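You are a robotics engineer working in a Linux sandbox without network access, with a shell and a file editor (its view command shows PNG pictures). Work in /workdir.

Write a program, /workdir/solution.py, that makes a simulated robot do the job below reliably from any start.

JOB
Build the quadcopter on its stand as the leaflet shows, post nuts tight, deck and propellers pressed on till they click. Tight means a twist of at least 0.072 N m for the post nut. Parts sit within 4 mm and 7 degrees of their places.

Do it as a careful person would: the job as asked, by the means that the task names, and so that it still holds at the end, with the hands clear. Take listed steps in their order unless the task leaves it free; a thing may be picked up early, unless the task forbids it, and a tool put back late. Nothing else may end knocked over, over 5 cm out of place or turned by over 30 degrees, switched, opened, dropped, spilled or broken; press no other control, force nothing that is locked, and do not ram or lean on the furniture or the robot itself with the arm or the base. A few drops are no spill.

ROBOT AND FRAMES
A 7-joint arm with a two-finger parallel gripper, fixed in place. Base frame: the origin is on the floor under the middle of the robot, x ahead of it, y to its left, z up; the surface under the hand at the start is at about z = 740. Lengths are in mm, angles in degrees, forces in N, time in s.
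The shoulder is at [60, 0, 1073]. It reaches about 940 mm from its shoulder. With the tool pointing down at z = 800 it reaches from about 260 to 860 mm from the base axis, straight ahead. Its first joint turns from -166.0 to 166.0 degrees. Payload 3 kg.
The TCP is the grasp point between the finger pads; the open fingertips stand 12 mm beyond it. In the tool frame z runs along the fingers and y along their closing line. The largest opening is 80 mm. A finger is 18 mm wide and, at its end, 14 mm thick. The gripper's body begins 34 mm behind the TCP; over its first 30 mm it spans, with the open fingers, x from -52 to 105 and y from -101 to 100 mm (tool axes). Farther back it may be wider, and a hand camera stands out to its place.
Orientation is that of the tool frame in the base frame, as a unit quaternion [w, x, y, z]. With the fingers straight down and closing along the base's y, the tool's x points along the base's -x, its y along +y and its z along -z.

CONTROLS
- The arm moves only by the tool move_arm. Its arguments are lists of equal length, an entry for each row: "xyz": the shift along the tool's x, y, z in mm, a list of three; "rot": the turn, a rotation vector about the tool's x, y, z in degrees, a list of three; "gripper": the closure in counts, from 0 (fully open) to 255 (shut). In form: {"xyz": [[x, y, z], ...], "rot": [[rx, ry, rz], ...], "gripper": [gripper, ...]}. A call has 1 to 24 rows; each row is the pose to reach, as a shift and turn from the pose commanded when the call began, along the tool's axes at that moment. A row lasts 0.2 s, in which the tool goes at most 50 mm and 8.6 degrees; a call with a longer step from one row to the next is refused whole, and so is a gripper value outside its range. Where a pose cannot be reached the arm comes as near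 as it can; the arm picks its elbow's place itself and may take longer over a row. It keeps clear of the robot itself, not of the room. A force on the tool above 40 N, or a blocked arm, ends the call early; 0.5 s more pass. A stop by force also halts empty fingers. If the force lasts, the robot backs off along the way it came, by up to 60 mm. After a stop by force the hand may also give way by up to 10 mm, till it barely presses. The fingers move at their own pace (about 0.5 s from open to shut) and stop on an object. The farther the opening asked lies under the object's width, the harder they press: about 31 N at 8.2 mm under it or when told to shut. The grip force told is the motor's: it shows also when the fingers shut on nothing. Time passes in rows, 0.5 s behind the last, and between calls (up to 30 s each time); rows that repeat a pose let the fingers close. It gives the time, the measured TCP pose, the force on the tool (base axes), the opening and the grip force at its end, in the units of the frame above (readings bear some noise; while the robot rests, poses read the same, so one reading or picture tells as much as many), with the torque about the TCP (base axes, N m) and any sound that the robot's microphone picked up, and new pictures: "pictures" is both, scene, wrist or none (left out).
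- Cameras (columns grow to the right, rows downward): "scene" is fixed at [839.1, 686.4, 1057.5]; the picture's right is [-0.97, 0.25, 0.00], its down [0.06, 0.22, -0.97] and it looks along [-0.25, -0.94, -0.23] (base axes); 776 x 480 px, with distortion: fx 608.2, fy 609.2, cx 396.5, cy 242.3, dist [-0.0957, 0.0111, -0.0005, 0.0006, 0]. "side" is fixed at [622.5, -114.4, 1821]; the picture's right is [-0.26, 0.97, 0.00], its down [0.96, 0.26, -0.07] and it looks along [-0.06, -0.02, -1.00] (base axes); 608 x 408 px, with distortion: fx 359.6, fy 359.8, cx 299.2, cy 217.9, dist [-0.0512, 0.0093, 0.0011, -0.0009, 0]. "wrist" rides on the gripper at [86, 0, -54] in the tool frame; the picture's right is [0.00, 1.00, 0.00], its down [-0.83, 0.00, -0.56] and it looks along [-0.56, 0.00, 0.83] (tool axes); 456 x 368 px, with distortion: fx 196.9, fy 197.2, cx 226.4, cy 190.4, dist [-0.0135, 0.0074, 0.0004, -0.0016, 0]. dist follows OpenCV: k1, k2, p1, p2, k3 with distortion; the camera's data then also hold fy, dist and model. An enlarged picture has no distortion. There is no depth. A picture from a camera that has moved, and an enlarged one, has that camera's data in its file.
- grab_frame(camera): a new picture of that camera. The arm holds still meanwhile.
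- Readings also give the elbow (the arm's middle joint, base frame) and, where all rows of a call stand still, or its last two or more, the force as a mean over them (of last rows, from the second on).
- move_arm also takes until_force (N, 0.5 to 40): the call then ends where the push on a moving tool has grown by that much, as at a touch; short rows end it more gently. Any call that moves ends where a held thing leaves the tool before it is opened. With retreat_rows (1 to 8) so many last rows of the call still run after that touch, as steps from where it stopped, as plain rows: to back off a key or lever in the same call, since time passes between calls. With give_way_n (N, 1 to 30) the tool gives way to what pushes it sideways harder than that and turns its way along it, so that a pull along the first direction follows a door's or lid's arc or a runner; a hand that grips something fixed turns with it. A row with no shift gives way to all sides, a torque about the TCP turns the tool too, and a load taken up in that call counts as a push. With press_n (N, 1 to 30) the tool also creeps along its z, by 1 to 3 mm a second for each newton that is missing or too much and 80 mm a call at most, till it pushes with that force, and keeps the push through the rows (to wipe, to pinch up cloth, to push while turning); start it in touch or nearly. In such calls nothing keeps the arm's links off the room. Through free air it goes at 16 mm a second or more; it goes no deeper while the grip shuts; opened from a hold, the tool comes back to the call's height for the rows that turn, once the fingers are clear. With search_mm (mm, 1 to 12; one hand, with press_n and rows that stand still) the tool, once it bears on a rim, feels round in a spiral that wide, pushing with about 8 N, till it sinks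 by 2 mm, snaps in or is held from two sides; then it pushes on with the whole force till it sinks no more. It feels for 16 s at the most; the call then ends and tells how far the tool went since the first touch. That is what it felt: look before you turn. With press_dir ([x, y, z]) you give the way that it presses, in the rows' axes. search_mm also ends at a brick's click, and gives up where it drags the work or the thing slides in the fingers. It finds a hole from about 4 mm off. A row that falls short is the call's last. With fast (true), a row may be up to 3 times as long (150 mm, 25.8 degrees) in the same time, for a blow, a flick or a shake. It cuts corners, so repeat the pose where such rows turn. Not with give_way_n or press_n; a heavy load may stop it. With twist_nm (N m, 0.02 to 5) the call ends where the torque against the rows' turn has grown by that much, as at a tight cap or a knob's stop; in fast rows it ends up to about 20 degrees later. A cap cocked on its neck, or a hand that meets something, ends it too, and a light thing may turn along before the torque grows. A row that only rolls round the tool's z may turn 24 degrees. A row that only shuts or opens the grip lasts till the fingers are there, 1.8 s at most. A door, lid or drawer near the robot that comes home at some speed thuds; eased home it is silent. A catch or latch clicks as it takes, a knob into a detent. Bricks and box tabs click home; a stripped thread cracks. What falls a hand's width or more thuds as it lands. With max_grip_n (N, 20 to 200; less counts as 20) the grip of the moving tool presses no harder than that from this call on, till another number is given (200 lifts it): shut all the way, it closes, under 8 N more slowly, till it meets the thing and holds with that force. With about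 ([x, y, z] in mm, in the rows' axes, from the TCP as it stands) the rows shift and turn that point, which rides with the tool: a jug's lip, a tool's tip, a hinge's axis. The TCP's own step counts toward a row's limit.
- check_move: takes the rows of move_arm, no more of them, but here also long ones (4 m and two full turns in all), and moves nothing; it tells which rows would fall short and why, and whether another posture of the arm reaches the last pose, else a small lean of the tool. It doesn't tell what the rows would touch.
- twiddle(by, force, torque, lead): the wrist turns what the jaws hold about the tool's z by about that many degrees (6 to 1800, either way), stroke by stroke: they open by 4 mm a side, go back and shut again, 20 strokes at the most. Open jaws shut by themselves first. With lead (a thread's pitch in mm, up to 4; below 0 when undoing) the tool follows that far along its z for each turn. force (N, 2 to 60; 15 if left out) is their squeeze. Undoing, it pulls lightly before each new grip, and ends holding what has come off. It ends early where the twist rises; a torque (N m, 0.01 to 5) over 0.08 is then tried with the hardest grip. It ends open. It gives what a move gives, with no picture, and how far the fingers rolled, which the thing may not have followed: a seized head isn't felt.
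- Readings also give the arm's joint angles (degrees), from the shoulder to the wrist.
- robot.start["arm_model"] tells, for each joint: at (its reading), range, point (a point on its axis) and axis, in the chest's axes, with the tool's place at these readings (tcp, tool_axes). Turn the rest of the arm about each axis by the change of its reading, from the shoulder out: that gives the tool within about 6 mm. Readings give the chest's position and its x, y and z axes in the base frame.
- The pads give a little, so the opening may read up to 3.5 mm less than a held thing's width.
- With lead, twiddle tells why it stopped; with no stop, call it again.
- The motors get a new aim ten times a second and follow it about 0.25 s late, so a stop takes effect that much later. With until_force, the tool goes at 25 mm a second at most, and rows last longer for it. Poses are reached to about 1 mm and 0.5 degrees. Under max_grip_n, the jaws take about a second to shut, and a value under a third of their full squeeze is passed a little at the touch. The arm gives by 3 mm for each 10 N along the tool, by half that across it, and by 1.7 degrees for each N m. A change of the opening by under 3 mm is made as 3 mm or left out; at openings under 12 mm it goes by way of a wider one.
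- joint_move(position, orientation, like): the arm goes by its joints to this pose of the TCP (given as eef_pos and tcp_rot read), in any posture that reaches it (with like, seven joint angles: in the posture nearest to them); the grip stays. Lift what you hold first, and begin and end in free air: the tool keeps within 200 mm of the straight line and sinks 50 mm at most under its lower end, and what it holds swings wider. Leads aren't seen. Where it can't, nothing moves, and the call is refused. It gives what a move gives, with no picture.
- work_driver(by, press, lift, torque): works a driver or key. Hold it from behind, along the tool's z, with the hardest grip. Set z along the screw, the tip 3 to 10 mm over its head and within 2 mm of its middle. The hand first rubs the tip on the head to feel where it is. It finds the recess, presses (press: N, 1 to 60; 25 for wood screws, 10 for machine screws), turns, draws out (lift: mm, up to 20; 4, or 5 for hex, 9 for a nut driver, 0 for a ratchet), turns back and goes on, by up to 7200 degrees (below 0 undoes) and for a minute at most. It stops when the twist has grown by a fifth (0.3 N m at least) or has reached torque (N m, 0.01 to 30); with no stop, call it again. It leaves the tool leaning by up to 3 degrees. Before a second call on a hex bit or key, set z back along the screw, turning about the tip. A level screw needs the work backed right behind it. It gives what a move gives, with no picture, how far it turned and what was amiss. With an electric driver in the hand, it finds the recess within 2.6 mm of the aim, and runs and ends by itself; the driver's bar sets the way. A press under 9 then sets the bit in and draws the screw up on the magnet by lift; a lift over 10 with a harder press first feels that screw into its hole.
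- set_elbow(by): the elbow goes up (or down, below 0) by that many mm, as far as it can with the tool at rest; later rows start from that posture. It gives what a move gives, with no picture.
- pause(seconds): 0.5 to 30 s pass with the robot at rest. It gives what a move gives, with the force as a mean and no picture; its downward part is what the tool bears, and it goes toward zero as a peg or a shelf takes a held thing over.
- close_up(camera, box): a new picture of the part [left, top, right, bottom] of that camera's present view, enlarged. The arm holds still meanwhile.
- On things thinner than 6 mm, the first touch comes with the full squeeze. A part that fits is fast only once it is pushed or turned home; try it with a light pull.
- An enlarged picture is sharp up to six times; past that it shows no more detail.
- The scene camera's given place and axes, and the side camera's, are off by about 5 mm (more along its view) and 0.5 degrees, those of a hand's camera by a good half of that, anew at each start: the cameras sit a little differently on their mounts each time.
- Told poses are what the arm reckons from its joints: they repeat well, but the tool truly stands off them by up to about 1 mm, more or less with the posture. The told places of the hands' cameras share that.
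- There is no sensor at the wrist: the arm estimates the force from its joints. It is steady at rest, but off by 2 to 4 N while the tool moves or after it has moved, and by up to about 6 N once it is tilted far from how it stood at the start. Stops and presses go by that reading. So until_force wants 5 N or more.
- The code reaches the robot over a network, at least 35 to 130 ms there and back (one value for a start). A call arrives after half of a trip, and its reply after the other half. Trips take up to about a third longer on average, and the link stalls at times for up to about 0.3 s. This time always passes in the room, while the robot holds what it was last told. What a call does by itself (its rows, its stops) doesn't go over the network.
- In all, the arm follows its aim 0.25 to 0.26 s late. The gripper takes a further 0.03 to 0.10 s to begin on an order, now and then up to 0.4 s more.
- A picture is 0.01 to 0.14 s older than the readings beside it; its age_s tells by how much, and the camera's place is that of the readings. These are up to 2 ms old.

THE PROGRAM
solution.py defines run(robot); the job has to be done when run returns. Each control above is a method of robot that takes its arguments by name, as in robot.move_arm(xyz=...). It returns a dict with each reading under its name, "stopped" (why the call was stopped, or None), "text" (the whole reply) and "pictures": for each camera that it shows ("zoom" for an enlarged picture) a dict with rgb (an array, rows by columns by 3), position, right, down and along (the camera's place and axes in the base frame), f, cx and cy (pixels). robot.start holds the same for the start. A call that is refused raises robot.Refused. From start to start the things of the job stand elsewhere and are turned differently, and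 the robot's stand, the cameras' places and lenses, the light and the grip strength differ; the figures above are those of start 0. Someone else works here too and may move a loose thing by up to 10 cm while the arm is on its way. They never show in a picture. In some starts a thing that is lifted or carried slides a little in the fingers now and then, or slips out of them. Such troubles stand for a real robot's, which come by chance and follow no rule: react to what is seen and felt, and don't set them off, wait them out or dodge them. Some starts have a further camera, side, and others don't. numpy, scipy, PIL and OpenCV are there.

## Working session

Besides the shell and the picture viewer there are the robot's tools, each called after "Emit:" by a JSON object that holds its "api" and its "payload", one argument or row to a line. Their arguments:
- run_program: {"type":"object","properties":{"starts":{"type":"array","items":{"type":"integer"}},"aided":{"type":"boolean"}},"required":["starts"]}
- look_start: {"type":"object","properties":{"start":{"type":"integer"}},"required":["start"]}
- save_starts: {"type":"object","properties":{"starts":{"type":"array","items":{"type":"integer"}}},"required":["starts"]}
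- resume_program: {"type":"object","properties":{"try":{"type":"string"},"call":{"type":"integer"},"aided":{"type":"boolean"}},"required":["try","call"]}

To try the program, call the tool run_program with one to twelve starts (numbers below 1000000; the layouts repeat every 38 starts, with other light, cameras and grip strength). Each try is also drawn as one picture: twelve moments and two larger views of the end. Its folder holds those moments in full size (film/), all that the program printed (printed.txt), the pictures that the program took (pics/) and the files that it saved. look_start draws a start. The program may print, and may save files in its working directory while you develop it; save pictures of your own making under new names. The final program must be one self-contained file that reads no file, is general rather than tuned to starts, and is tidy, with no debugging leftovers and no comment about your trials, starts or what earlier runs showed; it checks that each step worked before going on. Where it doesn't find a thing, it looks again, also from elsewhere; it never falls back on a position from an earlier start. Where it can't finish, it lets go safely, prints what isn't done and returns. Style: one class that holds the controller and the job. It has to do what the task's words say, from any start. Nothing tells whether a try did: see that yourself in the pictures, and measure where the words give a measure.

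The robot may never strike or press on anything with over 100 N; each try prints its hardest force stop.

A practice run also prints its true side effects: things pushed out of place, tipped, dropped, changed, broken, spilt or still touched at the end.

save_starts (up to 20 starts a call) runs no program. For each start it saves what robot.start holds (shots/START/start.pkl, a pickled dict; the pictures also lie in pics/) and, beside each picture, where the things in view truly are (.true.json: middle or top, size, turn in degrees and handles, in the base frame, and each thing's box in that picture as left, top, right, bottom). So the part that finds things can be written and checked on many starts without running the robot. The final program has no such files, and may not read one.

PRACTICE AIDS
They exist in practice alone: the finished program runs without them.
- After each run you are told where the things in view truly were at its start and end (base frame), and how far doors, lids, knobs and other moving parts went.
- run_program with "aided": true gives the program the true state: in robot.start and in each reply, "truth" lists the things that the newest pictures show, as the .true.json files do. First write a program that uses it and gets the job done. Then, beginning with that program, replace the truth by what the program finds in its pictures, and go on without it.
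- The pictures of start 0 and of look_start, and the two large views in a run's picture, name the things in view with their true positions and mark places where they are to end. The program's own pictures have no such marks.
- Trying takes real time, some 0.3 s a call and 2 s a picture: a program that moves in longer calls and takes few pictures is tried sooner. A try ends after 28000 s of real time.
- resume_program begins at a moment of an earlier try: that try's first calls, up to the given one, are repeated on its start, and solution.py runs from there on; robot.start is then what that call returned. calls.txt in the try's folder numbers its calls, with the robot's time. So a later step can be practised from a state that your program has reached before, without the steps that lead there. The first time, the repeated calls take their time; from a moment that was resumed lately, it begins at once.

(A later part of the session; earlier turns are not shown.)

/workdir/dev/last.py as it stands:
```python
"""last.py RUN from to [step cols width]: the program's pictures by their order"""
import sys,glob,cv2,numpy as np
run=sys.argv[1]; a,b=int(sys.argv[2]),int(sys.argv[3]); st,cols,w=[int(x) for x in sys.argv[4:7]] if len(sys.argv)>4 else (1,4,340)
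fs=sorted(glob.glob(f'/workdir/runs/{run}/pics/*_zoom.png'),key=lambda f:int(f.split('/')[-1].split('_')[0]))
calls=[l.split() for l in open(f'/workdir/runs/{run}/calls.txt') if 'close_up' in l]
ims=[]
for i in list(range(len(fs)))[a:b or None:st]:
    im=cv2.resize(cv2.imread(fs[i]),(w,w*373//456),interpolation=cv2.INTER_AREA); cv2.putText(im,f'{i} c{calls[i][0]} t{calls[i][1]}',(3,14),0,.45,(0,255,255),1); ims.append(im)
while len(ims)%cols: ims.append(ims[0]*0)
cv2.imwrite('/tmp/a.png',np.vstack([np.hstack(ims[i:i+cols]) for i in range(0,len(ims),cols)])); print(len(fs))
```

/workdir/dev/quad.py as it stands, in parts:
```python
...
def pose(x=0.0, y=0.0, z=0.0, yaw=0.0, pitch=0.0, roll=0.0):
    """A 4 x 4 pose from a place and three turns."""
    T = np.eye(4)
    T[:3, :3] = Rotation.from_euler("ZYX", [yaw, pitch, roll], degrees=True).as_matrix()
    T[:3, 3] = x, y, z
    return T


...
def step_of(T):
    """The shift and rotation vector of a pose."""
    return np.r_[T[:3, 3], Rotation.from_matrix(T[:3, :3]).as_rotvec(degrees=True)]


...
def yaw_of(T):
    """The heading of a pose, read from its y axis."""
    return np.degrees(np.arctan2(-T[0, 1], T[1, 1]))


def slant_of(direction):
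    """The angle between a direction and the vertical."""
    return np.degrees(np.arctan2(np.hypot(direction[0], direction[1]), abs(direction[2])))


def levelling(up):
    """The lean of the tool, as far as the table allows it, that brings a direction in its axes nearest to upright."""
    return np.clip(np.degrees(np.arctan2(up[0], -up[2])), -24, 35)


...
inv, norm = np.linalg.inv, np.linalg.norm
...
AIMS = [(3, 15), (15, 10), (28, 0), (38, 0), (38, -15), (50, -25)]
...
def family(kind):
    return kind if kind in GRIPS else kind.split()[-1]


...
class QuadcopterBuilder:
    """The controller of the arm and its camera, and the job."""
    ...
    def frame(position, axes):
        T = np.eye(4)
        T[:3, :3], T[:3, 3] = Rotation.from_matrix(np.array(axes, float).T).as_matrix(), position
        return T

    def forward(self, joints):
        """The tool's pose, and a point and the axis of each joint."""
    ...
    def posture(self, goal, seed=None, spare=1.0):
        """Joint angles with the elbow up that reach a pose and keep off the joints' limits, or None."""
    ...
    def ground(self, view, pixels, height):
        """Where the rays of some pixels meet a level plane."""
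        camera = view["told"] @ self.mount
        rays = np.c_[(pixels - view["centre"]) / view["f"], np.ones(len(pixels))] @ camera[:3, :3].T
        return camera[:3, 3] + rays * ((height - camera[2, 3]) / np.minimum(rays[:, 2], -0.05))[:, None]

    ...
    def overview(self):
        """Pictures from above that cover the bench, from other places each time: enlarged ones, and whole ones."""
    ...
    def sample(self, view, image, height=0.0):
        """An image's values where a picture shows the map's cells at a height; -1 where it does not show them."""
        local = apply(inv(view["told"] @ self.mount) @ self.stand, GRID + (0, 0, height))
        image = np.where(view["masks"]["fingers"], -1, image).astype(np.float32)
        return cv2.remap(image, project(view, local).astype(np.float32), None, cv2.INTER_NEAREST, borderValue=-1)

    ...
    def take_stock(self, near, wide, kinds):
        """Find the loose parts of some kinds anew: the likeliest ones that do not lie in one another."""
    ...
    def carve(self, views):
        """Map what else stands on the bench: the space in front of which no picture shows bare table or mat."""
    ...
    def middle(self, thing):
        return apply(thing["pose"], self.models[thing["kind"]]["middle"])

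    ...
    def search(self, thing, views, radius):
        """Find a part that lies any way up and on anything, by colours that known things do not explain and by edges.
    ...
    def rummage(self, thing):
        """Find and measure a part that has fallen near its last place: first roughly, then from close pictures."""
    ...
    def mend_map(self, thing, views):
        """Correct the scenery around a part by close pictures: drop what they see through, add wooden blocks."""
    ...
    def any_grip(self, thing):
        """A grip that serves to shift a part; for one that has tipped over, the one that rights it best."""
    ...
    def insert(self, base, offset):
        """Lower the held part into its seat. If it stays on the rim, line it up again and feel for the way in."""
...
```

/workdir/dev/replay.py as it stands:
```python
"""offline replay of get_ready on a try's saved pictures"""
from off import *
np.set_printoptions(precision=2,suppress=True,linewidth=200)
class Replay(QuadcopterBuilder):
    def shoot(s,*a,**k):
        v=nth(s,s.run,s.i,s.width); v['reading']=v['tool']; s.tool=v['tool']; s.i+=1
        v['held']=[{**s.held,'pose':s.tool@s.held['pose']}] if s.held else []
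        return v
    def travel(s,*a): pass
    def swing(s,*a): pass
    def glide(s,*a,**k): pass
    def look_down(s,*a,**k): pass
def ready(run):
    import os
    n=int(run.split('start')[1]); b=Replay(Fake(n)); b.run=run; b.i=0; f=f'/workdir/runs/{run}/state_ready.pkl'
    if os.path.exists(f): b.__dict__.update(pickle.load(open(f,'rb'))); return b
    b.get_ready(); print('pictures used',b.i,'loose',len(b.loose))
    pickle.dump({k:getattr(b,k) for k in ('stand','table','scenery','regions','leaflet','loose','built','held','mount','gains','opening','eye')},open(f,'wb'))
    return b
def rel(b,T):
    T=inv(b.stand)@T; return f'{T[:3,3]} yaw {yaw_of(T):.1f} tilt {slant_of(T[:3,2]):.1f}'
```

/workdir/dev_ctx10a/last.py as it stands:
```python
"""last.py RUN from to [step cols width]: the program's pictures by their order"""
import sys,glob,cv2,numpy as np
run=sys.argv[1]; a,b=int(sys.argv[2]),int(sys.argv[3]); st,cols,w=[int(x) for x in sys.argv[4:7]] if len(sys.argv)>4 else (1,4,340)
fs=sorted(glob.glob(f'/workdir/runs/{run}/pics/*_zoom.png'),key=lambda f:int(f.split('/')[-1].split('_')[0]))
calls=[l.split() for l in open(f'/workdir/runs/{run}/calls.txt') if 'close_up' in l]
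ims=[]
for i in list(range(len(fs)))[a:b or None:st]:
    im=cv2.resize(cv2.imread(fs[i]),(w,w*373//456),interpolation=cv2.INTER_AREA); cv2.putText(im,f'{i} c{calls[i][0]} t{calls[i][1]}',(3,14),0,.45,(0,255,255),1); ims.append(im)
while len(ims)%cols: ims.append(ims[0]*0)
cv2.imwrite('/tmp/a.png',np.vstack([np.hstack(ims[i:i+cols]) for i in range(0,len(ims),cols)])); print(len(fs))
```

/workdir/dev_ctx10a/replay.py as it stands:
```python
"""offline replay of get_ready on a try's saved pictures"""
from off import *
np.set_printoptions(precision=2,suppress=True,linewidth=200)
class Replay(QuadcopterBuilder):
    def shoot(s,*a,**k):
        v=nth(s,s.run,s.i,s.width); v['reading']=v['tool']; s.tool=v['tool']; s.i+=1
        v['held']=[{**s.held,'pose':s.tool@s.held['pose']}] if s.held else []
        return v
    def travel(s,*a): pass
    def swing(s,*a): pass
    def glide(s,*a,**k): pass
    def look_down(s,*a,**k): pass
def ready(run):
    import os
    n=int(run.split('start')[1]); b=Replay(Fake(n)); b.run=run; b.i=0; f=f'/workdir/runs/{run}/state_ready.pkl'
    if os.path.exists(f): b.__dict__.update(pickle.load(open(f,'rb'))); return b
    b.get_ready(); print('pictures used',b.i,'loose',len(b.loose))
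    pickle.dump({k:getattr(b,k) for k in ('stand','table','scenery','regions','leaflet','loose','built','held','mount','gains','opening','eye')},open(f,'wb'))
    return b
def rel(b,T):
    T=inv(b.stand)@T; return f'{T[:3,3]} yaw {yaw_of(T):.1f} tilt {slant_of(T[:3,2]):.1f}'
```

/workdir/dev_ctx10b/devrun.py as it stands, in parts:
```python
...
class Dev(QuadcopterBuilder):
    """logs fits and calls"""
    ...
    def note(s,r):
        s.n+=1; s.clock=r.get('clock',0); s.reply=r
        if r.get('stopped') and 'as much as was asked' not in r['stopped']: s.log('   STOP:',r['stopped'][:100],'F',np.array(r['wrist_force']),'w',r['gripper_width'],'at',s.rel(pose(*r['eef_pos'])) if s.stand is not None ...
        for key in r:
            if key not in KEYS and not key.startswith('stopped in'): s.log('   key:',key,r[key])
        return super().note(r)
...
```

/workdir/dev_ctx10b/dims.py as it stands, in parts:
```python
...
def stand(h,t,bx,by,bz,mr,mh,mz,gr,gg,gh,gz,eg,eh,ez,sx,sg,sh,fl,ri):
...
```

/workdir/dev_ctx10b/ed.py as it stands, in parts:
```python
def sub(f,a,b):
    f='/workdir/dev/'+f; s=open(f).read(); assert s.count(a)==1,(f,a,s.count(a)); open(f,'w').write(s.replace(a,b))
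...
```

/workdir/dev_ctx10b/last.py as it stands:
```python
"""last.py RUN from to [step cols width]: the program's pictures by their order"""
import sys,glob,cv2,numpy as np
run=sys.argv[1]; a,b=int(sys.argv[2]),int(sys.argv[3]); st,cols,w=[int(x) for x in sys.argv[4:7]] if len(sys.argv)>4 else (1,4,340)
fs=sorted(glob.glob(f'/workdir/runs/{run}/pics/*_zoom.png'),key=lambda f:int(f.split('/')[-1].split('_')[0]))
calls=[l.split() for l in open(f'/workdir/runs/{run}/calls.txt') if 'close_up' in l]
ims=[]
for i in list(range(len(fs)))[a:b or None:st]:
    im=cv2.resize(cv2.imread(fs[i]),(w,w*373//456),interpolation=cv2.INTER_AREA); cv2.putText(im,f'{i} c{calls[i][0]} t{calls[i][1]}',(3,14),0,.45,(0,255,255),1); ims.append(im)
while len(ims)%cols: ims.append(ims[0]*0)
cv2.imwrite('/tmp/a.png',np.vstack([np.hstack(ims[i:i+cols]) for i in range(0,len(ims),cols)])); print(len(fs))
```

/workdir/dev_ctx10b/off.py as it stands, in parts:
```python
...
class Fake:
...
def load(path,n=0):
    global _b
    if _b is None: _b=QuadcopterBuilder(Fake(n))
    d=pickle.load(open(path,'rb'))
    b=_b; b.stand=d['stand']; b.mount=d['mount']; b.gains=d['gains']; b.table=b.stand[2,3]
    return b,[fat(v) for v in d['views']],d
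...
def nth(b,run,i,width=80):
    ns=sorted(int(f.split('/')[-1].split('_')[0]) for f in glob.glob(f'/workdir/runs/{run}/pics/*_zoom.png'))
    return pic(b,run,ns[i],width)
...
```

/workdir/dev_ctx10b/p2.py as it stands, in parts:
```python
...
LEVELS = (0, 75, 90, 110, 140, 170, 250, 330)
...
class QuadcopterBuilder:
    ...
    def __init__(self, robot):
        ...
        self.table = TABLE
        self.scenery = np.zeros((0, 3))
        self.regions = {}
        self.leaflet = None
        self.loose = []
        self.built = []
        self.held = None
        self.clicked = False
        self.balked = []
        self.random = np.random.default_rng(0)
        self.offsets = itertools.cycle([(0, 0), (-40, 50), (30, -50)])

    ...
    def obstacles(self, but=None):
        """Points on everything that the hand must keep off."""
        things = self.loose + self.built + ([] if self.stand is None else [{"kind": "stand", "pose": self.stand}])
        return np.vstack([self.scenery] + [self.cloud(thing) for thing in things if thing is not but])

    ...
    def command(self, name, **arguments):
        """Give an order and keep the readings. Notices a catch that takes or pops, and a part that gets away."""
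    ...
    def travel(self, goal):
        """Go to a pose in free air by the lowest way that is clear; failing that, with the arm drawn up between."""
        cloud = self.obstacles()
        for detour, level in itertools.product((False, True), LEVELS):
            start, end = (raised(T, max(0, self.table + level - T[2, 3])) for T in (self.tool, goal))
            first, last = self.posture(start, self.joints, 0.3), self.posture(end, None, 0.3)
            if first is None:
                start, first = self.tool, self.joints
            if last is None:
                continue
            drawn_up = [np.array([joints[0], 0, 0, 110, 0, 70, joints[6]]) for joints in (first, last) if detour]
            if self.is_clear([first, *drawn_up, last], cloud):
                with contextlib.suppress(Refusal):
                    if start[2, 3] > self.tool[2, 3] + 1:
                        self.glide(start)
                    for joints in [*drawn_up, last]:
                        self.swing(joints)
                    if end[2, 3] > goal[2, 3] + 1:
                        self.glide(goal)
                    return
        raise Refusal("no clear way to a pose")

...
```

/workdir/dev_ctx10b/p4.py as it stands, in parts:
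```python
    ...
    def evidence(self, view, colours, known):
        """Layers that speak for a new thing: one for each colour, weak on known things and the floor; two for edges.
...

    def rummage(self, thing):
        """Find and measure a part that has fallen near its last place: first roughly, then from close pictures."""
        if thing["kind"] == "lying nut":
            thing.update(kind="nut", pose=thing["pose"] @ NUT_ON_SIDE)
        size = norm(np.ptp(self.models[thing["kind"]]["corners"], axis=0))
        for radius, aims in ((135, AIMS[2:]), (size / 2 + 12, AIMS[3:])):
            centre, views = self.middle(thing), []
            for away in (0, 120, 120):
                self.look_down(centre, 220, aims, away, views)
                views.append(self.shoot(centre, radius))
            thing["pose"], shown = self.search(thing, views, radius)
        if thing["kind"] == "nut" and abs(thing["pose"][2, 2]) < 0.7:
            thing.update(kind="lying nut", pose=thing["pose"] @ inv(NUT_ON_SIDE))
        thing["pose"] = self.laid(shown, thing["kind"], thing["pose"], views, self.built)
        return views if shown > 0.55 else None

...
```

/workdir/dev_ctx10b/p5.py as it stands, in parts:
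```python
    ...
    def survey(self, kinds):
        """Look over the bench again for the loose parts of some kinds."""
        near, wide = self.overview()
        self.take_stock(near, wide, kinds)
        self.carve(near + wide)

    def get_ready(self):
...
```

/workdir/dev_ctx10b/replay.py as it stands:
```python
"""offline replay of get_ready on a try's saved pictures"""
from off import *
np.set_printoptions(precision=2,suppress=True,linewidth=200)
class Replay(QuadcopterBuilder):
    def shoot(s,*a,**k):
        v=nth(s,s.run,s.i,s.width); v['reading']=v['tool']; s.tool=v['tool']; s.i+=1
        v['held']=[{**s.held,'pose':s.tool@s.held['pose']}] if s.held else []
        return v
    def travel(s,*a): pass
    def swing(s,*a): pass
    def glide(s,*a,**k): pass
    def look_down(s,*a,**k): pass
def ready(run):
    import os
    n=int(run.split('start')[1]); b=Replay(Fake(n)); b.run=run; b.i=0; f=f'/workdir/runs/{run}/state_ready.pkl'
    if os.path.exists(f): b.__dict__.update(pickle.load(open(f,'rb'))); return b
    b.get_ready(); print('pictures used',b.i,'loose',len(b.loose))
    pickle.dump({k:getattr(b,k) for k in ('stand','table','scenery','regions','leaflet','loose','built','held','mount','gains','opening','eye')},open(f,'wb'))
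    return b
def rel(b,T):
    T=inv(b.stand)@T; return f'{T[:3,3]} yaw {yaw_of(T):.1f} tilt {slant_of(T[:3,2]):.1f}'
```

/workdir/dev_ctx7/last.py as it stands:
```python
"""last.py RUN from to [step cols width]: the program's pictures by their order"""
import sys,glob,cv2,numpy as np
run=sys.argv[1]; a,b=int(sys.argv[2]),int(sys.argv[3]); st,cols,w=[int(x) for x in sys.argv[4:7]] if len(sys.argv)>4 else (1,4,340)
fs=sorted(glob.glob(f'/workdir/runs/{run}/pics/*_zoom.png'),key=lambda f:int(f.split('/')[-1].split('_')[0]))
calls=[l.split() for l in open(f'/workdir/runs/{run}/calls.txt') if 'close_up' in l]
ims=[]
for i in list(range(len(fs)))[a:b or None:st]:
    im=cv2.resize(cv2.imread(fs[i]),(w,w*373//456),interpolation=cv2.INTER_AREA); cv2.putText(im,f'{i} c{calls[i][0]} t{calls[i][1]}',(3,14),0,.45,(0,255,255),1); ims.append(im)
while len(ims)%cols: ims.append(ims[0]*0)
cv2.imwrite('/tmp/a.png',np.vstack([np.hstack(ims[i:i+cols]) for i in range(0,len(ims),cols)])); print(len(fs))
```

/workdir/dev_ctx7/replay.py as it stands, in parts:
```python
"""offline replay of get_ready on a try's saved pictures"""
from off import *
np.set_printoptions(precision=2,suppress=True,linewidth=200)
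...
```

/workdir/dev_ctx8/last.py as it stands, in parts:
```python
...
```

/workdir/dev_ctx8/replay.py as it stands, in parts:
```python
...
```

```bash
cd /workdir; cat > /tmp/r149.py <<'E'
from replay import *
import json,glob
b=ready('030_start149')
print([(t['kind'],np.round(b.middle(t))) for t in b.loose if t['kind'] in('camera','battery')])
f=sorted(glob.glob('/workdir/runs/030_start149/pics/*zoom.json'),key=lambda f:int(f.split('/')[-1].split('_')[0]))
for j in f[-3:]:
    c=json.load(open(j)); T=b.frame(c['position'],[c[k] for k in('right','down','along')])@inv(b.eye)
    print(j[-16:],T[:3,3],yaw_of(T),b.posture(T),b.posture(T,None,0.0))
print(b.arm['range'].T)
b.loose=[t for t in b.loose if family(t['kind']) not in('plate','arm','board','lying nut')]
b.tool=T; b.joints=b.posture(T,None,0.0); b.width=18
cam=[t for t in b.loose if t['kind']=='camera'][0]
log=[]
b.swing=lambda j: log.append(j); b.glide=lambda *a,**k:None
b.travel=lambda g: QuadcopterBuilder.travel(b,g)
QuadcopterBuilder.look_down(b,b.middle(cam),220,AIMS); print(log)
E
dev/py /tmp/r149.py
```

```text
pictures used 20 loose 18
[('battery', array([688., -96., 751.])), ('camera', array([647., 117., 751.]))]
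cs/743_zoom.json [437.58 304.42 798.41] 89.62215604510054 [ 38.89  20.86   0.   139.29  -0.26  20.05 -50.49] [ 38.89  20.86   0.   139.29  -0.26  20.05 -50.49]
cs/744_zoom.json [437.58 304.42 798.41] 89.62215604510054 [ 38.89  20.86   0.   139.29  -0.26  20.05 -50.49] [ 38.89  20.86   0.   139.29  -0.26  20.05 -50.49]
cs/755_zoom.json [437.17 303.83 835.83] 13.913148292617068 [ 38.84  15.01   0.   139.91   1.32  25.82  23.73] [ 38.84  15.01   0.   139.91   1.32  25.82  23.73]
[[-164.  -99. -164.    6. -164.  -33. -209.]
 [ 116.   99.  164.  174.  164.  179.  119.]]
[array([11.72, 38.68,  0.  , 85.83, -0.6 , 70.48, -1.92])]
```

View /tmp/a.png

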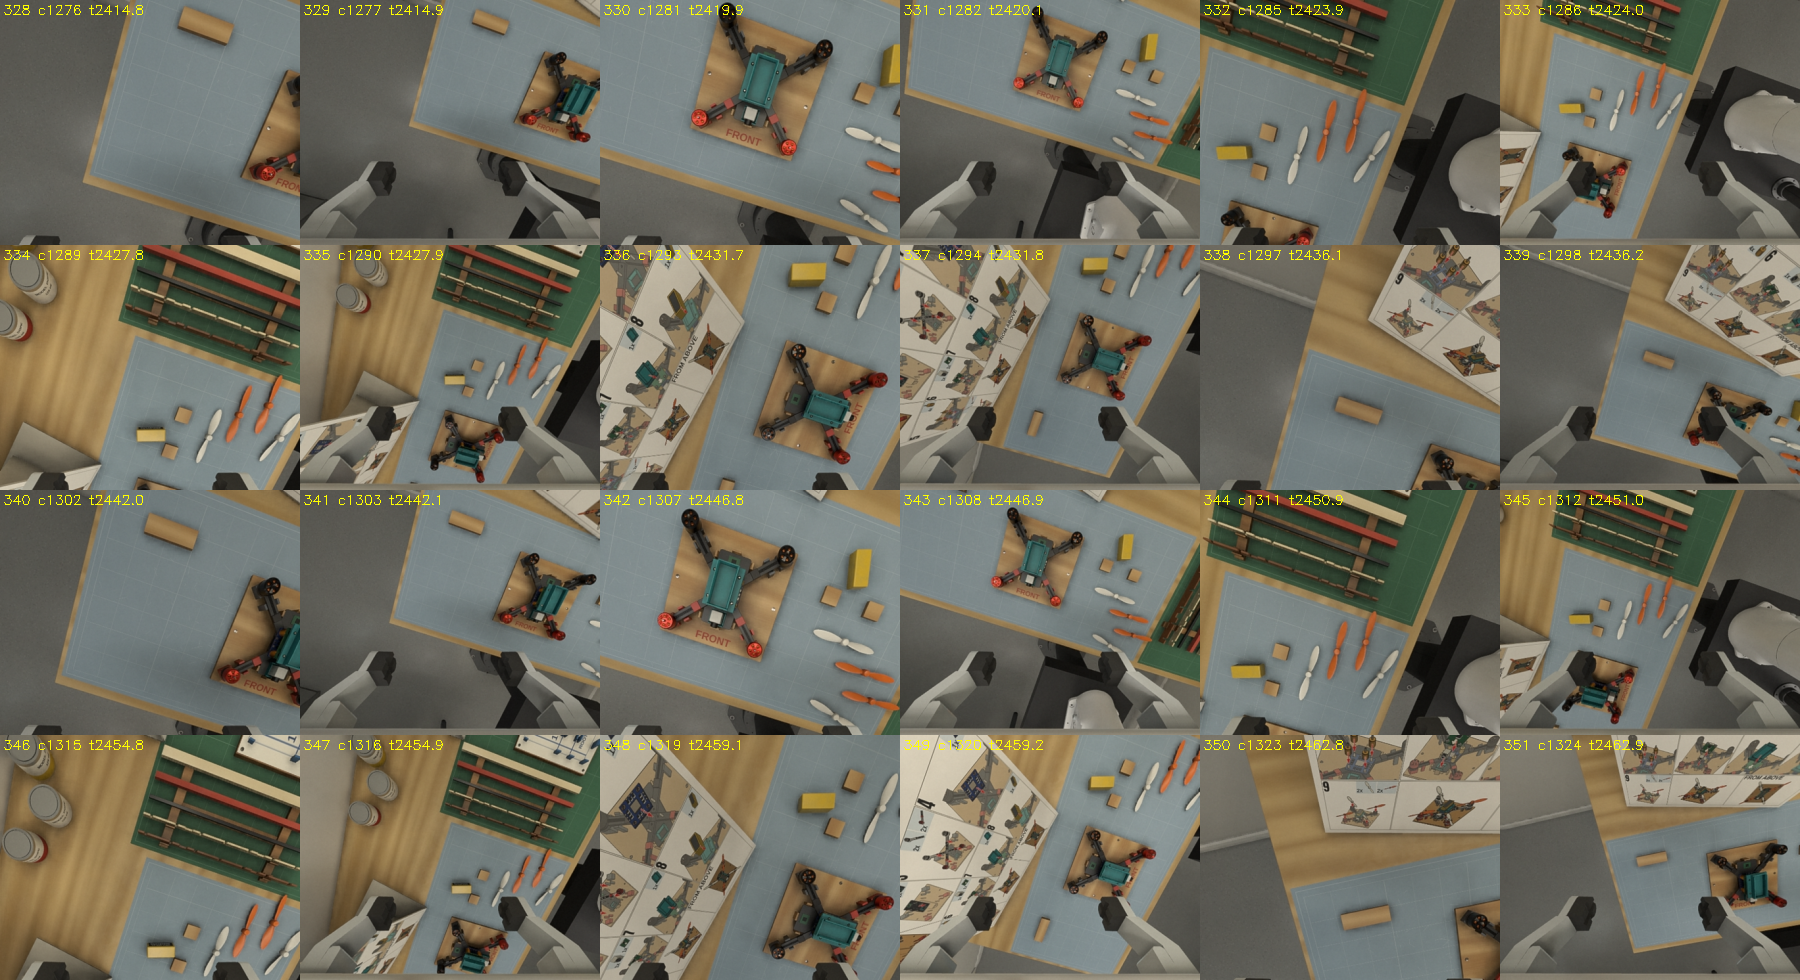

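```bash
cd /workdir; cat > solution.py <<'E'
import sys; sys.path.insert(0,'/workdir/dev')
from devrun import *
import pickle
def run(robot):
    now=robot.start
    print({k:now[k] for k in ('joint angles','eef_pos','tcp_rot','gripper_width','elbow')})
    class Shim:
        Refused=robot.Refused; start=pickle.load(open('/workdir/shots/149/start.pkl','rb'))
        def __getattr__(s,n): return getattr(robot,n)
    b=Dev(Shim()); b.__dict__.update(pickle.load(open('/workdir/runs/030_start149/state_ready.pkl','rb'))); b.note(now); b.opening=b.width
    b.loose=[t for t in b.loose if family(t['kind']) not in('plate','arm','board','lying nut')]
    print('model vs tool',step_of(inv(b.tool)@b.forward(b.joints)[0]),'seeded',b.posture(b.tool,b.joints,0.3))
    cam=[t for t in b.loose if t['kind']=='camera'][0]
    t=time.process_time()
    try: b.look_down(b.middle(cam),220,AIMS); print('ok',b.joints)
    except Setback as e: print(e,time.process_time()-t,b.joints,b.clock)
    print(open('log.txt').read()[:1500])
E
```

```text
(no output)
```

Emit:
{"api": "resume_program", "payload": {
  "try": "030_start149",
  "call": 697
}}

```text
start 149: the program ran to its end; ended at 1516 s after 1 calls; force stops 1, the hardest at 40 N; side effects: qd arm1 is still touched; picture: runs/032_start149/film.png
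truly, at the start (base frame, mm): frame plate middle [570.0, 438.0, 749.0], turned -122.0 degrees; red motor arm middle [297.0, 374.0, 755.0], turned -94.0 degrees; red motor arm middle [348.0, 498.0, 755.0], turned 144.0 degrees; black motor arm middle [496.0, 575.0, 755.0], turned 172.0 degrees; black motor arm middle [647.0, 598.0, 755.0], turned -133.0 degrees; power board middle [513.0, 100.0, 752.0], turned -90.0 degrees; autopilot board middle [509.0, 20.0, 753.0], turned -1.0 degrees; flight camera middle [646.0, 127.0, 751.0], turned -177.0 degrees; small battery middle [688.0, -95.0, 753.0], turned 176.0 degrees; post nut middle [568.0, 164.0, 747.0], turned -174.0 degrees; post nut middle [615.0, 209.0, 747.0], turned -141.0 degrees; post nut middle [521.0, 176.0, 749.0], turned -41.0 degrees; post nut middle [509.0, -73.0, 747.0], turned 120.0 degrees; battery deck middle [655.0, 14.0, 748.0], turned 168.0 degrees; orange propeller middle [337.0, 138.0, 747.0], turned 150.0 degrees; white propeller middle [320.0, -32.0, 747.0], turned -108.0 degrees
truly, at the end (base frame, mm): frame plate middle [457.0, 286.0, 770.0], turned -90.0 degrees; red motor arm middle [409.0, 237.0, 779.0], turned -135.0 degrees; red motor arm middle [409.0, 334.0, 779.0], turned 135.0 degrees; black motor arm middle [505.0, 333.0, 779.0], turned 45.0 degrees; black motor arm middle [506.0, 238.0, 779.0], turned -45.0 degrees; power board middle [457.0, 286.0, 771.0], turned -180.0 degrees; autopilot board middle [509.0, 20.0, 753.0], turned -1.0 degrees; flight camera middle [646.0, 127.0, 751.0], turned -177.0 degrees; small battery middle [688.0, -95.0, 753.0], turned 176.0 degrees; post nut middle [437.0, 306.0, 785.0], turned -91.0 degrees; post nut middle [477.0, 306.0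, 785.0], turned -123.0 degrees; post nut middle [437.0, 266.0, 785.0], turned 180.0 degrees; post nut middle [477.0, 266.0, 785.0], turned -126.0 degrees; battery deck middle [655.0, 14.0, 748.0], turned 168.0 degrees; orange propeller middle [337.0, 138.0, 747.0], turned 150.0 degrees; white propeller middle [320.0, -32.0, 747.0], turned -108.0 degrees
{'joint angles': [117.5, 60.0, -76.5, 133.5, 75.0, 61.5, -22.3], 'eef_pos': [437.1, 304.1, 835.8], 'tcp_rot': [-0.008, -0.121, 0.993, 0.001], 'gripper_width': 22.1, 'elbow': [0.1, 287.9, 1213.9]}
model vs tool [ 0.12 -0.52  0.02 -0.01 -0.02 -0.02] seeded None
a move was stopped: the force on the tool passed its limit at 40 N (the readings are from after the stop); the commanded pose is now the measured one 0.0848933999999999 [117.   53.8 -68.1 130.9  66.5  61.9 -22.8] 1516.4
[2 t1516]    STOP: the force on the tool passed its limit at 40 N (the readings are from after the stop); the commanded F [ 0.5 -0.3  1.8] w 19.0 at [ 82.26 -56.96  61.02] yaw -180.0 tilt 0.1
```

```bash
cd /workdir; cp solution_029.py.bak solution.py; dev/py dev/last.py 030_start146 -111 -93 1 6 280; awk '$1>1015 && $1<1135' runs/030_start146/calls.txt | awk '{printf "%s:%s ", $1, substr($4,1,1)}'
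```

```text
352
1016:c 1017:j 1018:p 1019:c 1020:j 1021:p 1022:c 1023:j 1024:p 1025:c 1026:j 1027:p 1028:c 1029:j 1030:p 1031:c 1032:j 1033:p 1034:c 1035:j 1036:p 1037:c 1038:j 1039:m 1040:p 1041:c 1042:m 1043:m 1044:m 1045:m 1046:m 1047:m 1048:p 1049:c 1050:m 1051:j 1052:j 1053:j 1054:j 1055:p 1056:c 1057:m 1058:m 1059:m 1060:j 1061:j 1062:p 1063:c 1064:j 1065:p 1066:c 1067:j 1068:p 1069:c 1070:j 1071:p 1072:c 1073:j 1074:p 1075:c 1076:j 1077:p 1078:c 1079:j 1080:m 1081:p 1082:c 1083:m 1084:m 1085:m 1086:m 1087:m 1088:m 1089:p 1090:c 1091:m 1092:m 1093:m 1094:m 1095:m 1096:j 1097:p 1098:c 1099:j 1100:p 1101:c 1102:j 1103:p 1104:c 1105:j 1106:p 1107:c 1108:j 1109:p 1110:c 1111:j 1112:p 1113:c 1114:j 1115:p 1116:c 1117:j 1118:p 1119:c 1120:j 1121:p 1122:c 1123:j 1124:p 1125:c 1126:j 1127:p 1128:c 1129:j 1130:p 1131:c 1132:j 1133:j 1134:m 
```

View /tmp/a.png

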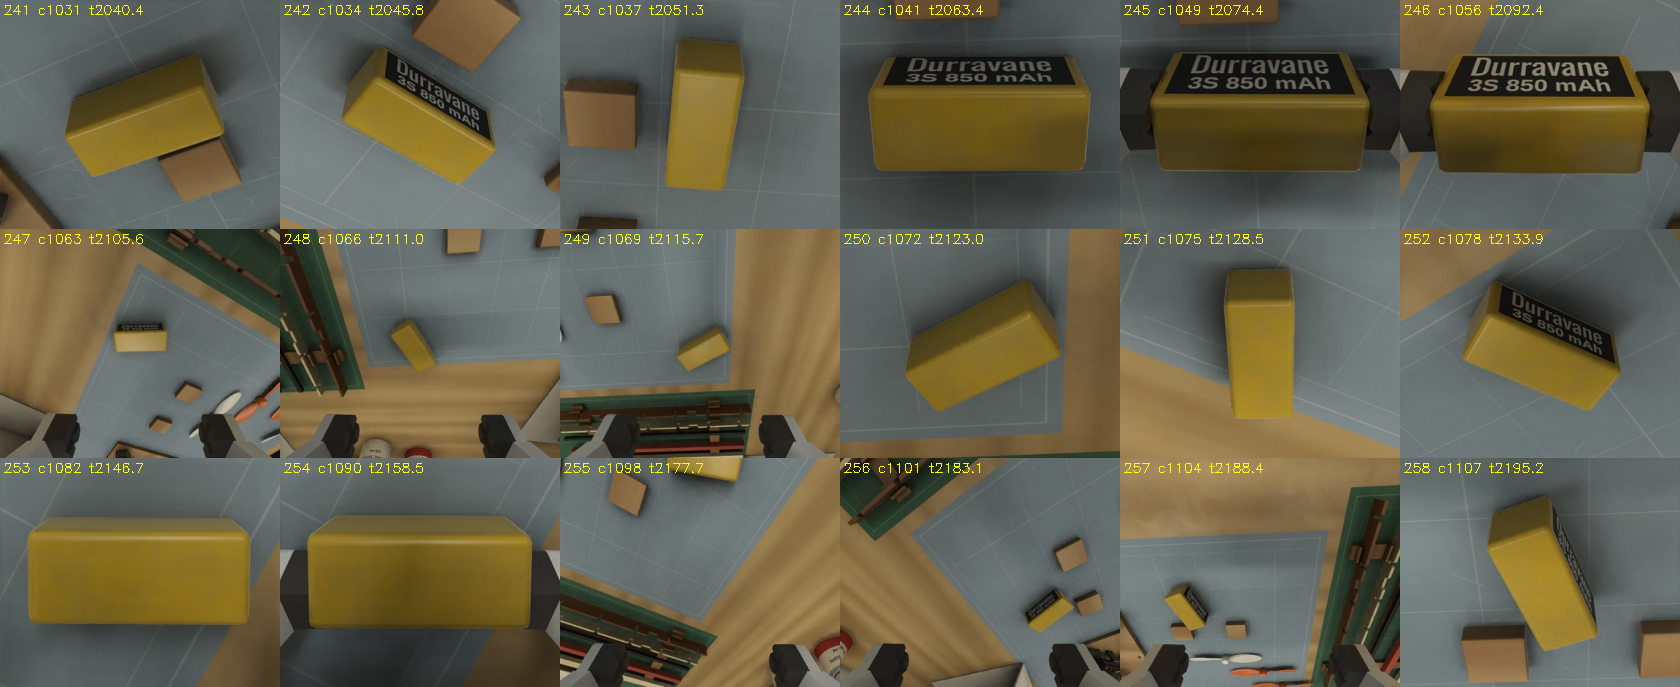

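```bash
cd /workdir; cat > /tmp/r146.py <<'E'
from replay import *
b=ready('030_start146')
P=b.stand@pose(z=19.3)
b.built=[{'kind':'plate','pose':P}]+[{'kind':k,'pose':P@pose(yaw=y)@pose(58.15,0,3.2)} for k,y in (("red arm",45),("red arm",315),("black arm",135),("black arm",225))]+[{'kind':'power board','pose':P@pose(z=7.6)},{'kind':'autopilot','pose':P@pose(z=26.8)},{'kind':'deck','pose':P@pose(z=34.7)},{'kind':'camera','pose':P@pose(48,0,3.1)}]
b.loose=[t for t in b.loose if family(t['kind']) in('propeller','battery')]
t=[t for t in b.loose if t['kind']=='battery'][0]; b.width=80
for i in (238,247,255):
    v=nth(b,b.run,i,80); c=b.ground(v,np.array([[228.,186]]),b.table)[0]
    t['pose']=pose(*c); b.i=i
    views=b.rummage(t); print(i,'up',t['pose'][:3,2],rel(b,t['pose']),views is not None)
    b.mend_map(t,views); w=b.any_grip(t)
    if w: T=t['pose']@w[0]; print('  grip lean',slant_of(T[:3,2]),'xz',T[2,0],'up in tool',w[0][2,:3],'lev',levelling(w[0][2,:3]),w[1:])
for i in (244,245,246,253,254,261):
    v=nth(b,b.run,i,80); print(i,rel(b,v['tool']),'xz',round(v['tool'][2,0],2))
E
dev/py /tmp/r146.py; dev/py dev/last.py 030_start146 -94 -88 1 6 280
```

```text
pictures used 20 loose 18
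238 up [-1.    0.03 -0.  ] [-110.38  177.25   11.79] yaw 83.8 tilt 89.9 True
  grip lean 0.2838392967812011 xz -0.003996945677109734 up in tool [ 1.  0. -0.] lev 35.0 (59.4, np.float64(69.40000000000009))
247 up [ 0.47 -0.88 -0.  ] [-157.24  311.25   11.26] yaw -123.5 tilt 89.5 True
  grip lean 30.26736308189007 xz 0.5040222880076759 up in tool [-0.87  0.   -0.5 ] lev -24.0 (59.4, np.float64(69.40000000000032))
255 up [ 0.32 -0.95 -0.  ] [-104.35  199.19   11.48] yaw -146.6 tilt 89.7 True
  grip lean 45.05652883142335 xz 0.7078040267926391 up in tool [-0.71  0.   -0.71] lev -24.0 (59.4, np.float64(69.40000000000032))
244 [-94.43 176.42  65.53] yaw 178.0 tilt 14.9 xz 0.25
245 [-94.07 176.72  19.79] yaw 178.0 tilt 14.6 xz 0.25
246 [-165.82  326.61   67.9 ] yaw -64.0 tilt 34.8 xz 0.57
253 [-167.55  330.41   60.47] yaw 118.2 tilt 30.4 xz 0.5
254 [-167.26  330.18   14.17] yaw 118.3 tilt 30.5 xz 0.5
261 [-101.04  196.19  151.38] yaw 117.5 tilt 0.3 xz 0.0
352
```

View /tmp/a.png

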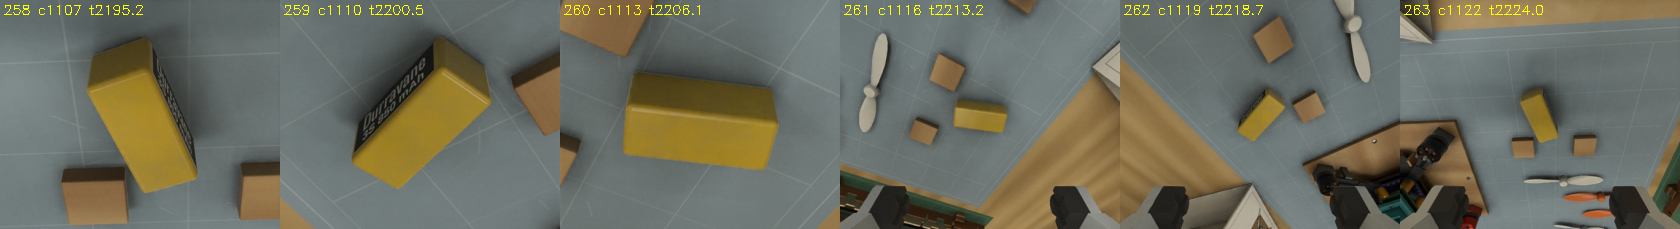

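```bash
cd /workdir; python3 - <<'E'
import glob,re,numpy as np
r=[]
for f in sorted(glob.glob('runs/02[0468]_start*/log.txt')+glob.glob('runs/018_start*/log.txt')):
    for l in open(f):
        m=re.search(r'inspect (\w+) propeller (\w+) \[(.*?)\]',l)
        if m: r.append((abs(float(m[3].split()[-1])),f[5:-8],m[1],m[2]))
a=np.array([x[0] for x in r]); print(len(a),np.histogram(a,[0,1,2,3,4,5,7,10,90])[0]); print(sorted(r)[-8:])
E
dev/py dev/last.py 030_start152 -26 -8 1 6 280; awk '$1>1120 && $1<1200' runs/030_start152/calls.txt | awk '{printf "%s:%s(%.0f) ", $1, substr($4,1,1),$2-p; p=$2}'
```

```text
199 [194   4   1   0   0   0   0   0]
[(0.78, '026_start68', 'orange', 'True'), (0.84, '024_start50', 'orange', 'True'), (0.89, '024_start49', 'orange', 'True'), (1.02, '018_start25', 'orange', 'True'), (1.1, '020_start44', 'white', 'True'), (1.28, '028_start118', 'white', 'True'), (1.34, '020_start44', 'orange', 'True'), (2.47, '026_start85', 'white', 'True')]
295
1121:c(2074) 1122:c(0) 1123:m(2) 1124:p(2) 1125:c(0) 1126:c(0) 1127:m(1) 1128:p(2) 1129:c(0) 1130:m(1) 1131:p(2) 1132:c(0) 1133:m(1) 1134:m(3) 1135:m(2) 1136:m(1) 1137:m(1) 1138:j(1) 1139:m(1) 1140:m(1) 1141:m(1) 1142:m(1) 1143:m(1) 1144:m(2) 1145:m(2) 1146:m(3) 1147:m(1) 1148:m(1) 1149:m(1) 1150:p(2) 1151:c(0) 1152:j(2) 1153:p(2) 1154:c(0) 1155:j(2) 1156:p(2) 1157:c(0) 1158:j(2) 1159:p(2) 1160:c(0) 1161:j(2) 1162:m(1) 1163:m(1) 1164:p(2) 1165:c(0) 1166:m(1) 1167:m(1) 1168:m(1) 1169:m(3) 1170:m(1) 1171:p(2) 1172:c(0) 1173:m(1) 1174:m(1) 1175:j(1) 1176:j(1) 1177:m(1) 1178:p(2) 1179:c(0) 1180:m(5) 1181:m(1) 1182:m(1) 1183:j(2) 1184:p(2) 1185:c(0) 1186:j(2) 1187:p(2) 1188:c(0) 1189:j(2) 1190:m(1) 1191:p(2) 1192:c(0) 1193:m(1) 1194:m(1) 1195:m(1) 1196:m(1) 1197:m(3) 1198:m(1) 1199:p(2) 
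```

View /tmp/a.png

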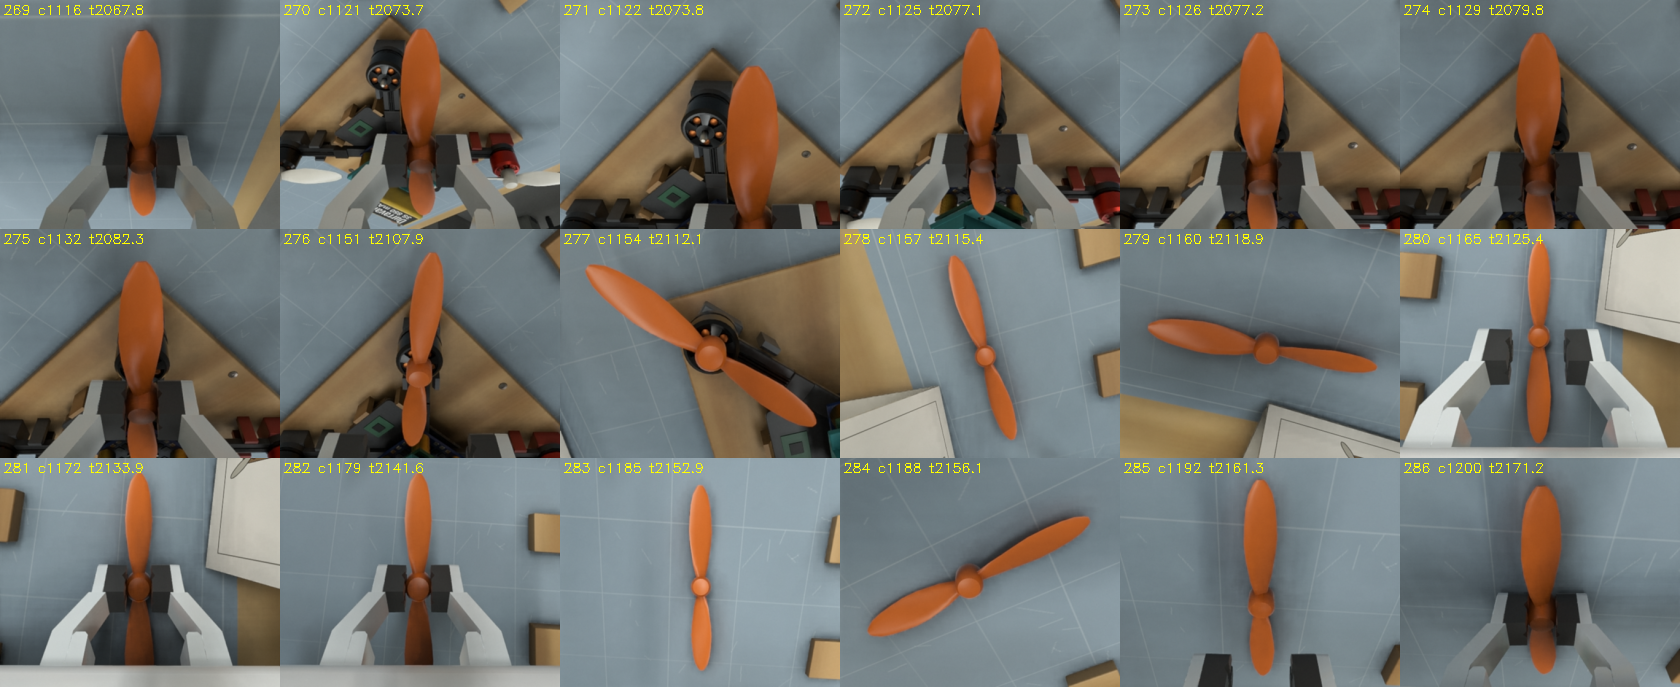

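```bash
cd /workdir; cp -r dev dev_ctx11a; cat > /tmp/e1.py <<'E'
from ed import *
sub('p2.py','''        cloud = self.obstacles()
        for detour, level in itertools.product((False, True), LEVELS):
''','''        # The elbow wanders off to the side while the wrist turns a nut.
        if abs(self.joints[2]) > 30:
            with contextlib.suppress(Refusal):
                self.command("set_elbow", by=300)
        cloud = self.obstacles()
        for detour, level in itertools.product((False, True), LEVELS):
''')
sub('p2.py','''        self.balked = []
''','''        self.balked = []
        self.suspects = []
''')
sub('p5.py','''        """Look over the bench again for the loose parts of some kinds."""
        near, wide = self.overview()
        self.take_stock(near, wide, kinds)
        self.carve(near + wide)
''','''        """Look over the bench again for the loose parts of some kinds. Returns the pictures."""
        near, wide = self.overview()
        self.take_stock(near, wide, kinds)
        self.carve(near + wide)
        return near + wide
''')
sub('p4.py','''    def rummage(self, thing):
''','''    def suspect(self, kind, views):
        """Note a part that shows nowhere upright: at the largest new patch of its colours that is not yet searched."""
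        colours, known = list(self.patterns[kind]["groups"])[:2], self.known()
        samples = np.array([self.sample(view, self.evidence(view, colours, known)[..., :-2] @ (1, 0.5)[:len(colours)], 8) for view in views])
        return samples

    def rummage(self, thing):
''')
E
cat dev/ed.py; grep -n '"kind": "stand"' dev/p[2-5].py | cut -c1-170
```

```text
def sub(f,a,b):
    f='/workdir/dev/'+f; s=open(f).read(); assert s.count(a)==1,(f,a,s.count(a)); open(f,'w').write(s.replace(a,b))
def method(f,name,new):
    import re
    f='/workdir/dev/'+f; s=open(f).read(); a=s.index(f'    def {name}(')
    m=re.search(r'\n\n(    def |    @|    # ---|\Z)',s[a:]); b=a+m.start()+1 if m else len(s)
    open(f,'w').write(s[:a]+new.strip('\n')+'\n'+s[b:] if new else s[:a]+s[b+1:])
dev/p2.py:209:        things = self.loose + self.built + ([] if self.stand is None else [{"kind": "stand", "pose": self.stand}])
dev/p3.py:98:        known = self.loose + self.built + [self.leaflet, {"kind": "stand", "pose": self.stand}]
dev/p4.py:159:        known = [other for other in self.loose + self.built + [self.leaflet, {"kind": "stand", "pose": self.stand}]
dev/p4.py:202:        alike.append({"kind": "stand", "pose": self.stand})
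dev/p5.py:115:        stand = {"kind": "stand", "pose": self.stand}
```

```bash
cd /workdir; grep -n "def nth" -A8 dev/off.py | cut -c1-200; cat > /tmp/c.py <<'E'
from off import *
b=QuadcopterBuilder(Fake(0))
for k,p in b.patterns.items(): print(k,list(p['groups']),np.round(p['weights'],2))
E
dev/py /tmp/c.py; sed -n '/^def whole/,$p' dev/devrun.py | cut -c1-200
```

```text
106:def nth(b,run,i,width=80):
107-    ns=sorted(int(f.split('/')[-1].split('_')[0]) for f in glob.glob(f'/workdir/runs/{run}/pics/*_zoom.png'))
108-    return pic(b,run,ns[i],width)
109-def fresh(run):
110-    """a builder with the start's own camera, from the try's first wrist picture"""
111-    b=QuadcopterBuilder(Fake(0)); return b
plate ['black', 'teal', 'green'] [0.69 0.17 0.14]
red arm ['black', 'red'] [0.52 0.48]
black arm ['black'] [1.]
power board ['blue'] [1.]
nut ['brass', 'steel'] [0.86 0.14]
lying nut ['brass', 'steel'] [0.75 0.25]
camera ['white', 'black'] [0.67 0.33]
autopilot ['green', 'white', 'black'] [0.53 0.24 0.23]
deck ['teal'] [1.]
battery ['label', 'brass'] [0.55 0.45]
white propeller ['white'] [1.]
orange propeller ['orange'] [1.]
stand ['wood', 'red', 'grey'] [0.73 0.13 0.13]
def whole(robot,state=None):
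    b=Dev(robot)
    try: b.work()
    except Exception as e: b.log(traceback.format_exc()); print(repr(e),len(b.built))
    b.log('END',len(b.built),s_(b)); b.save('end')
def s_(b): return b.reply.get('stops so far')
```

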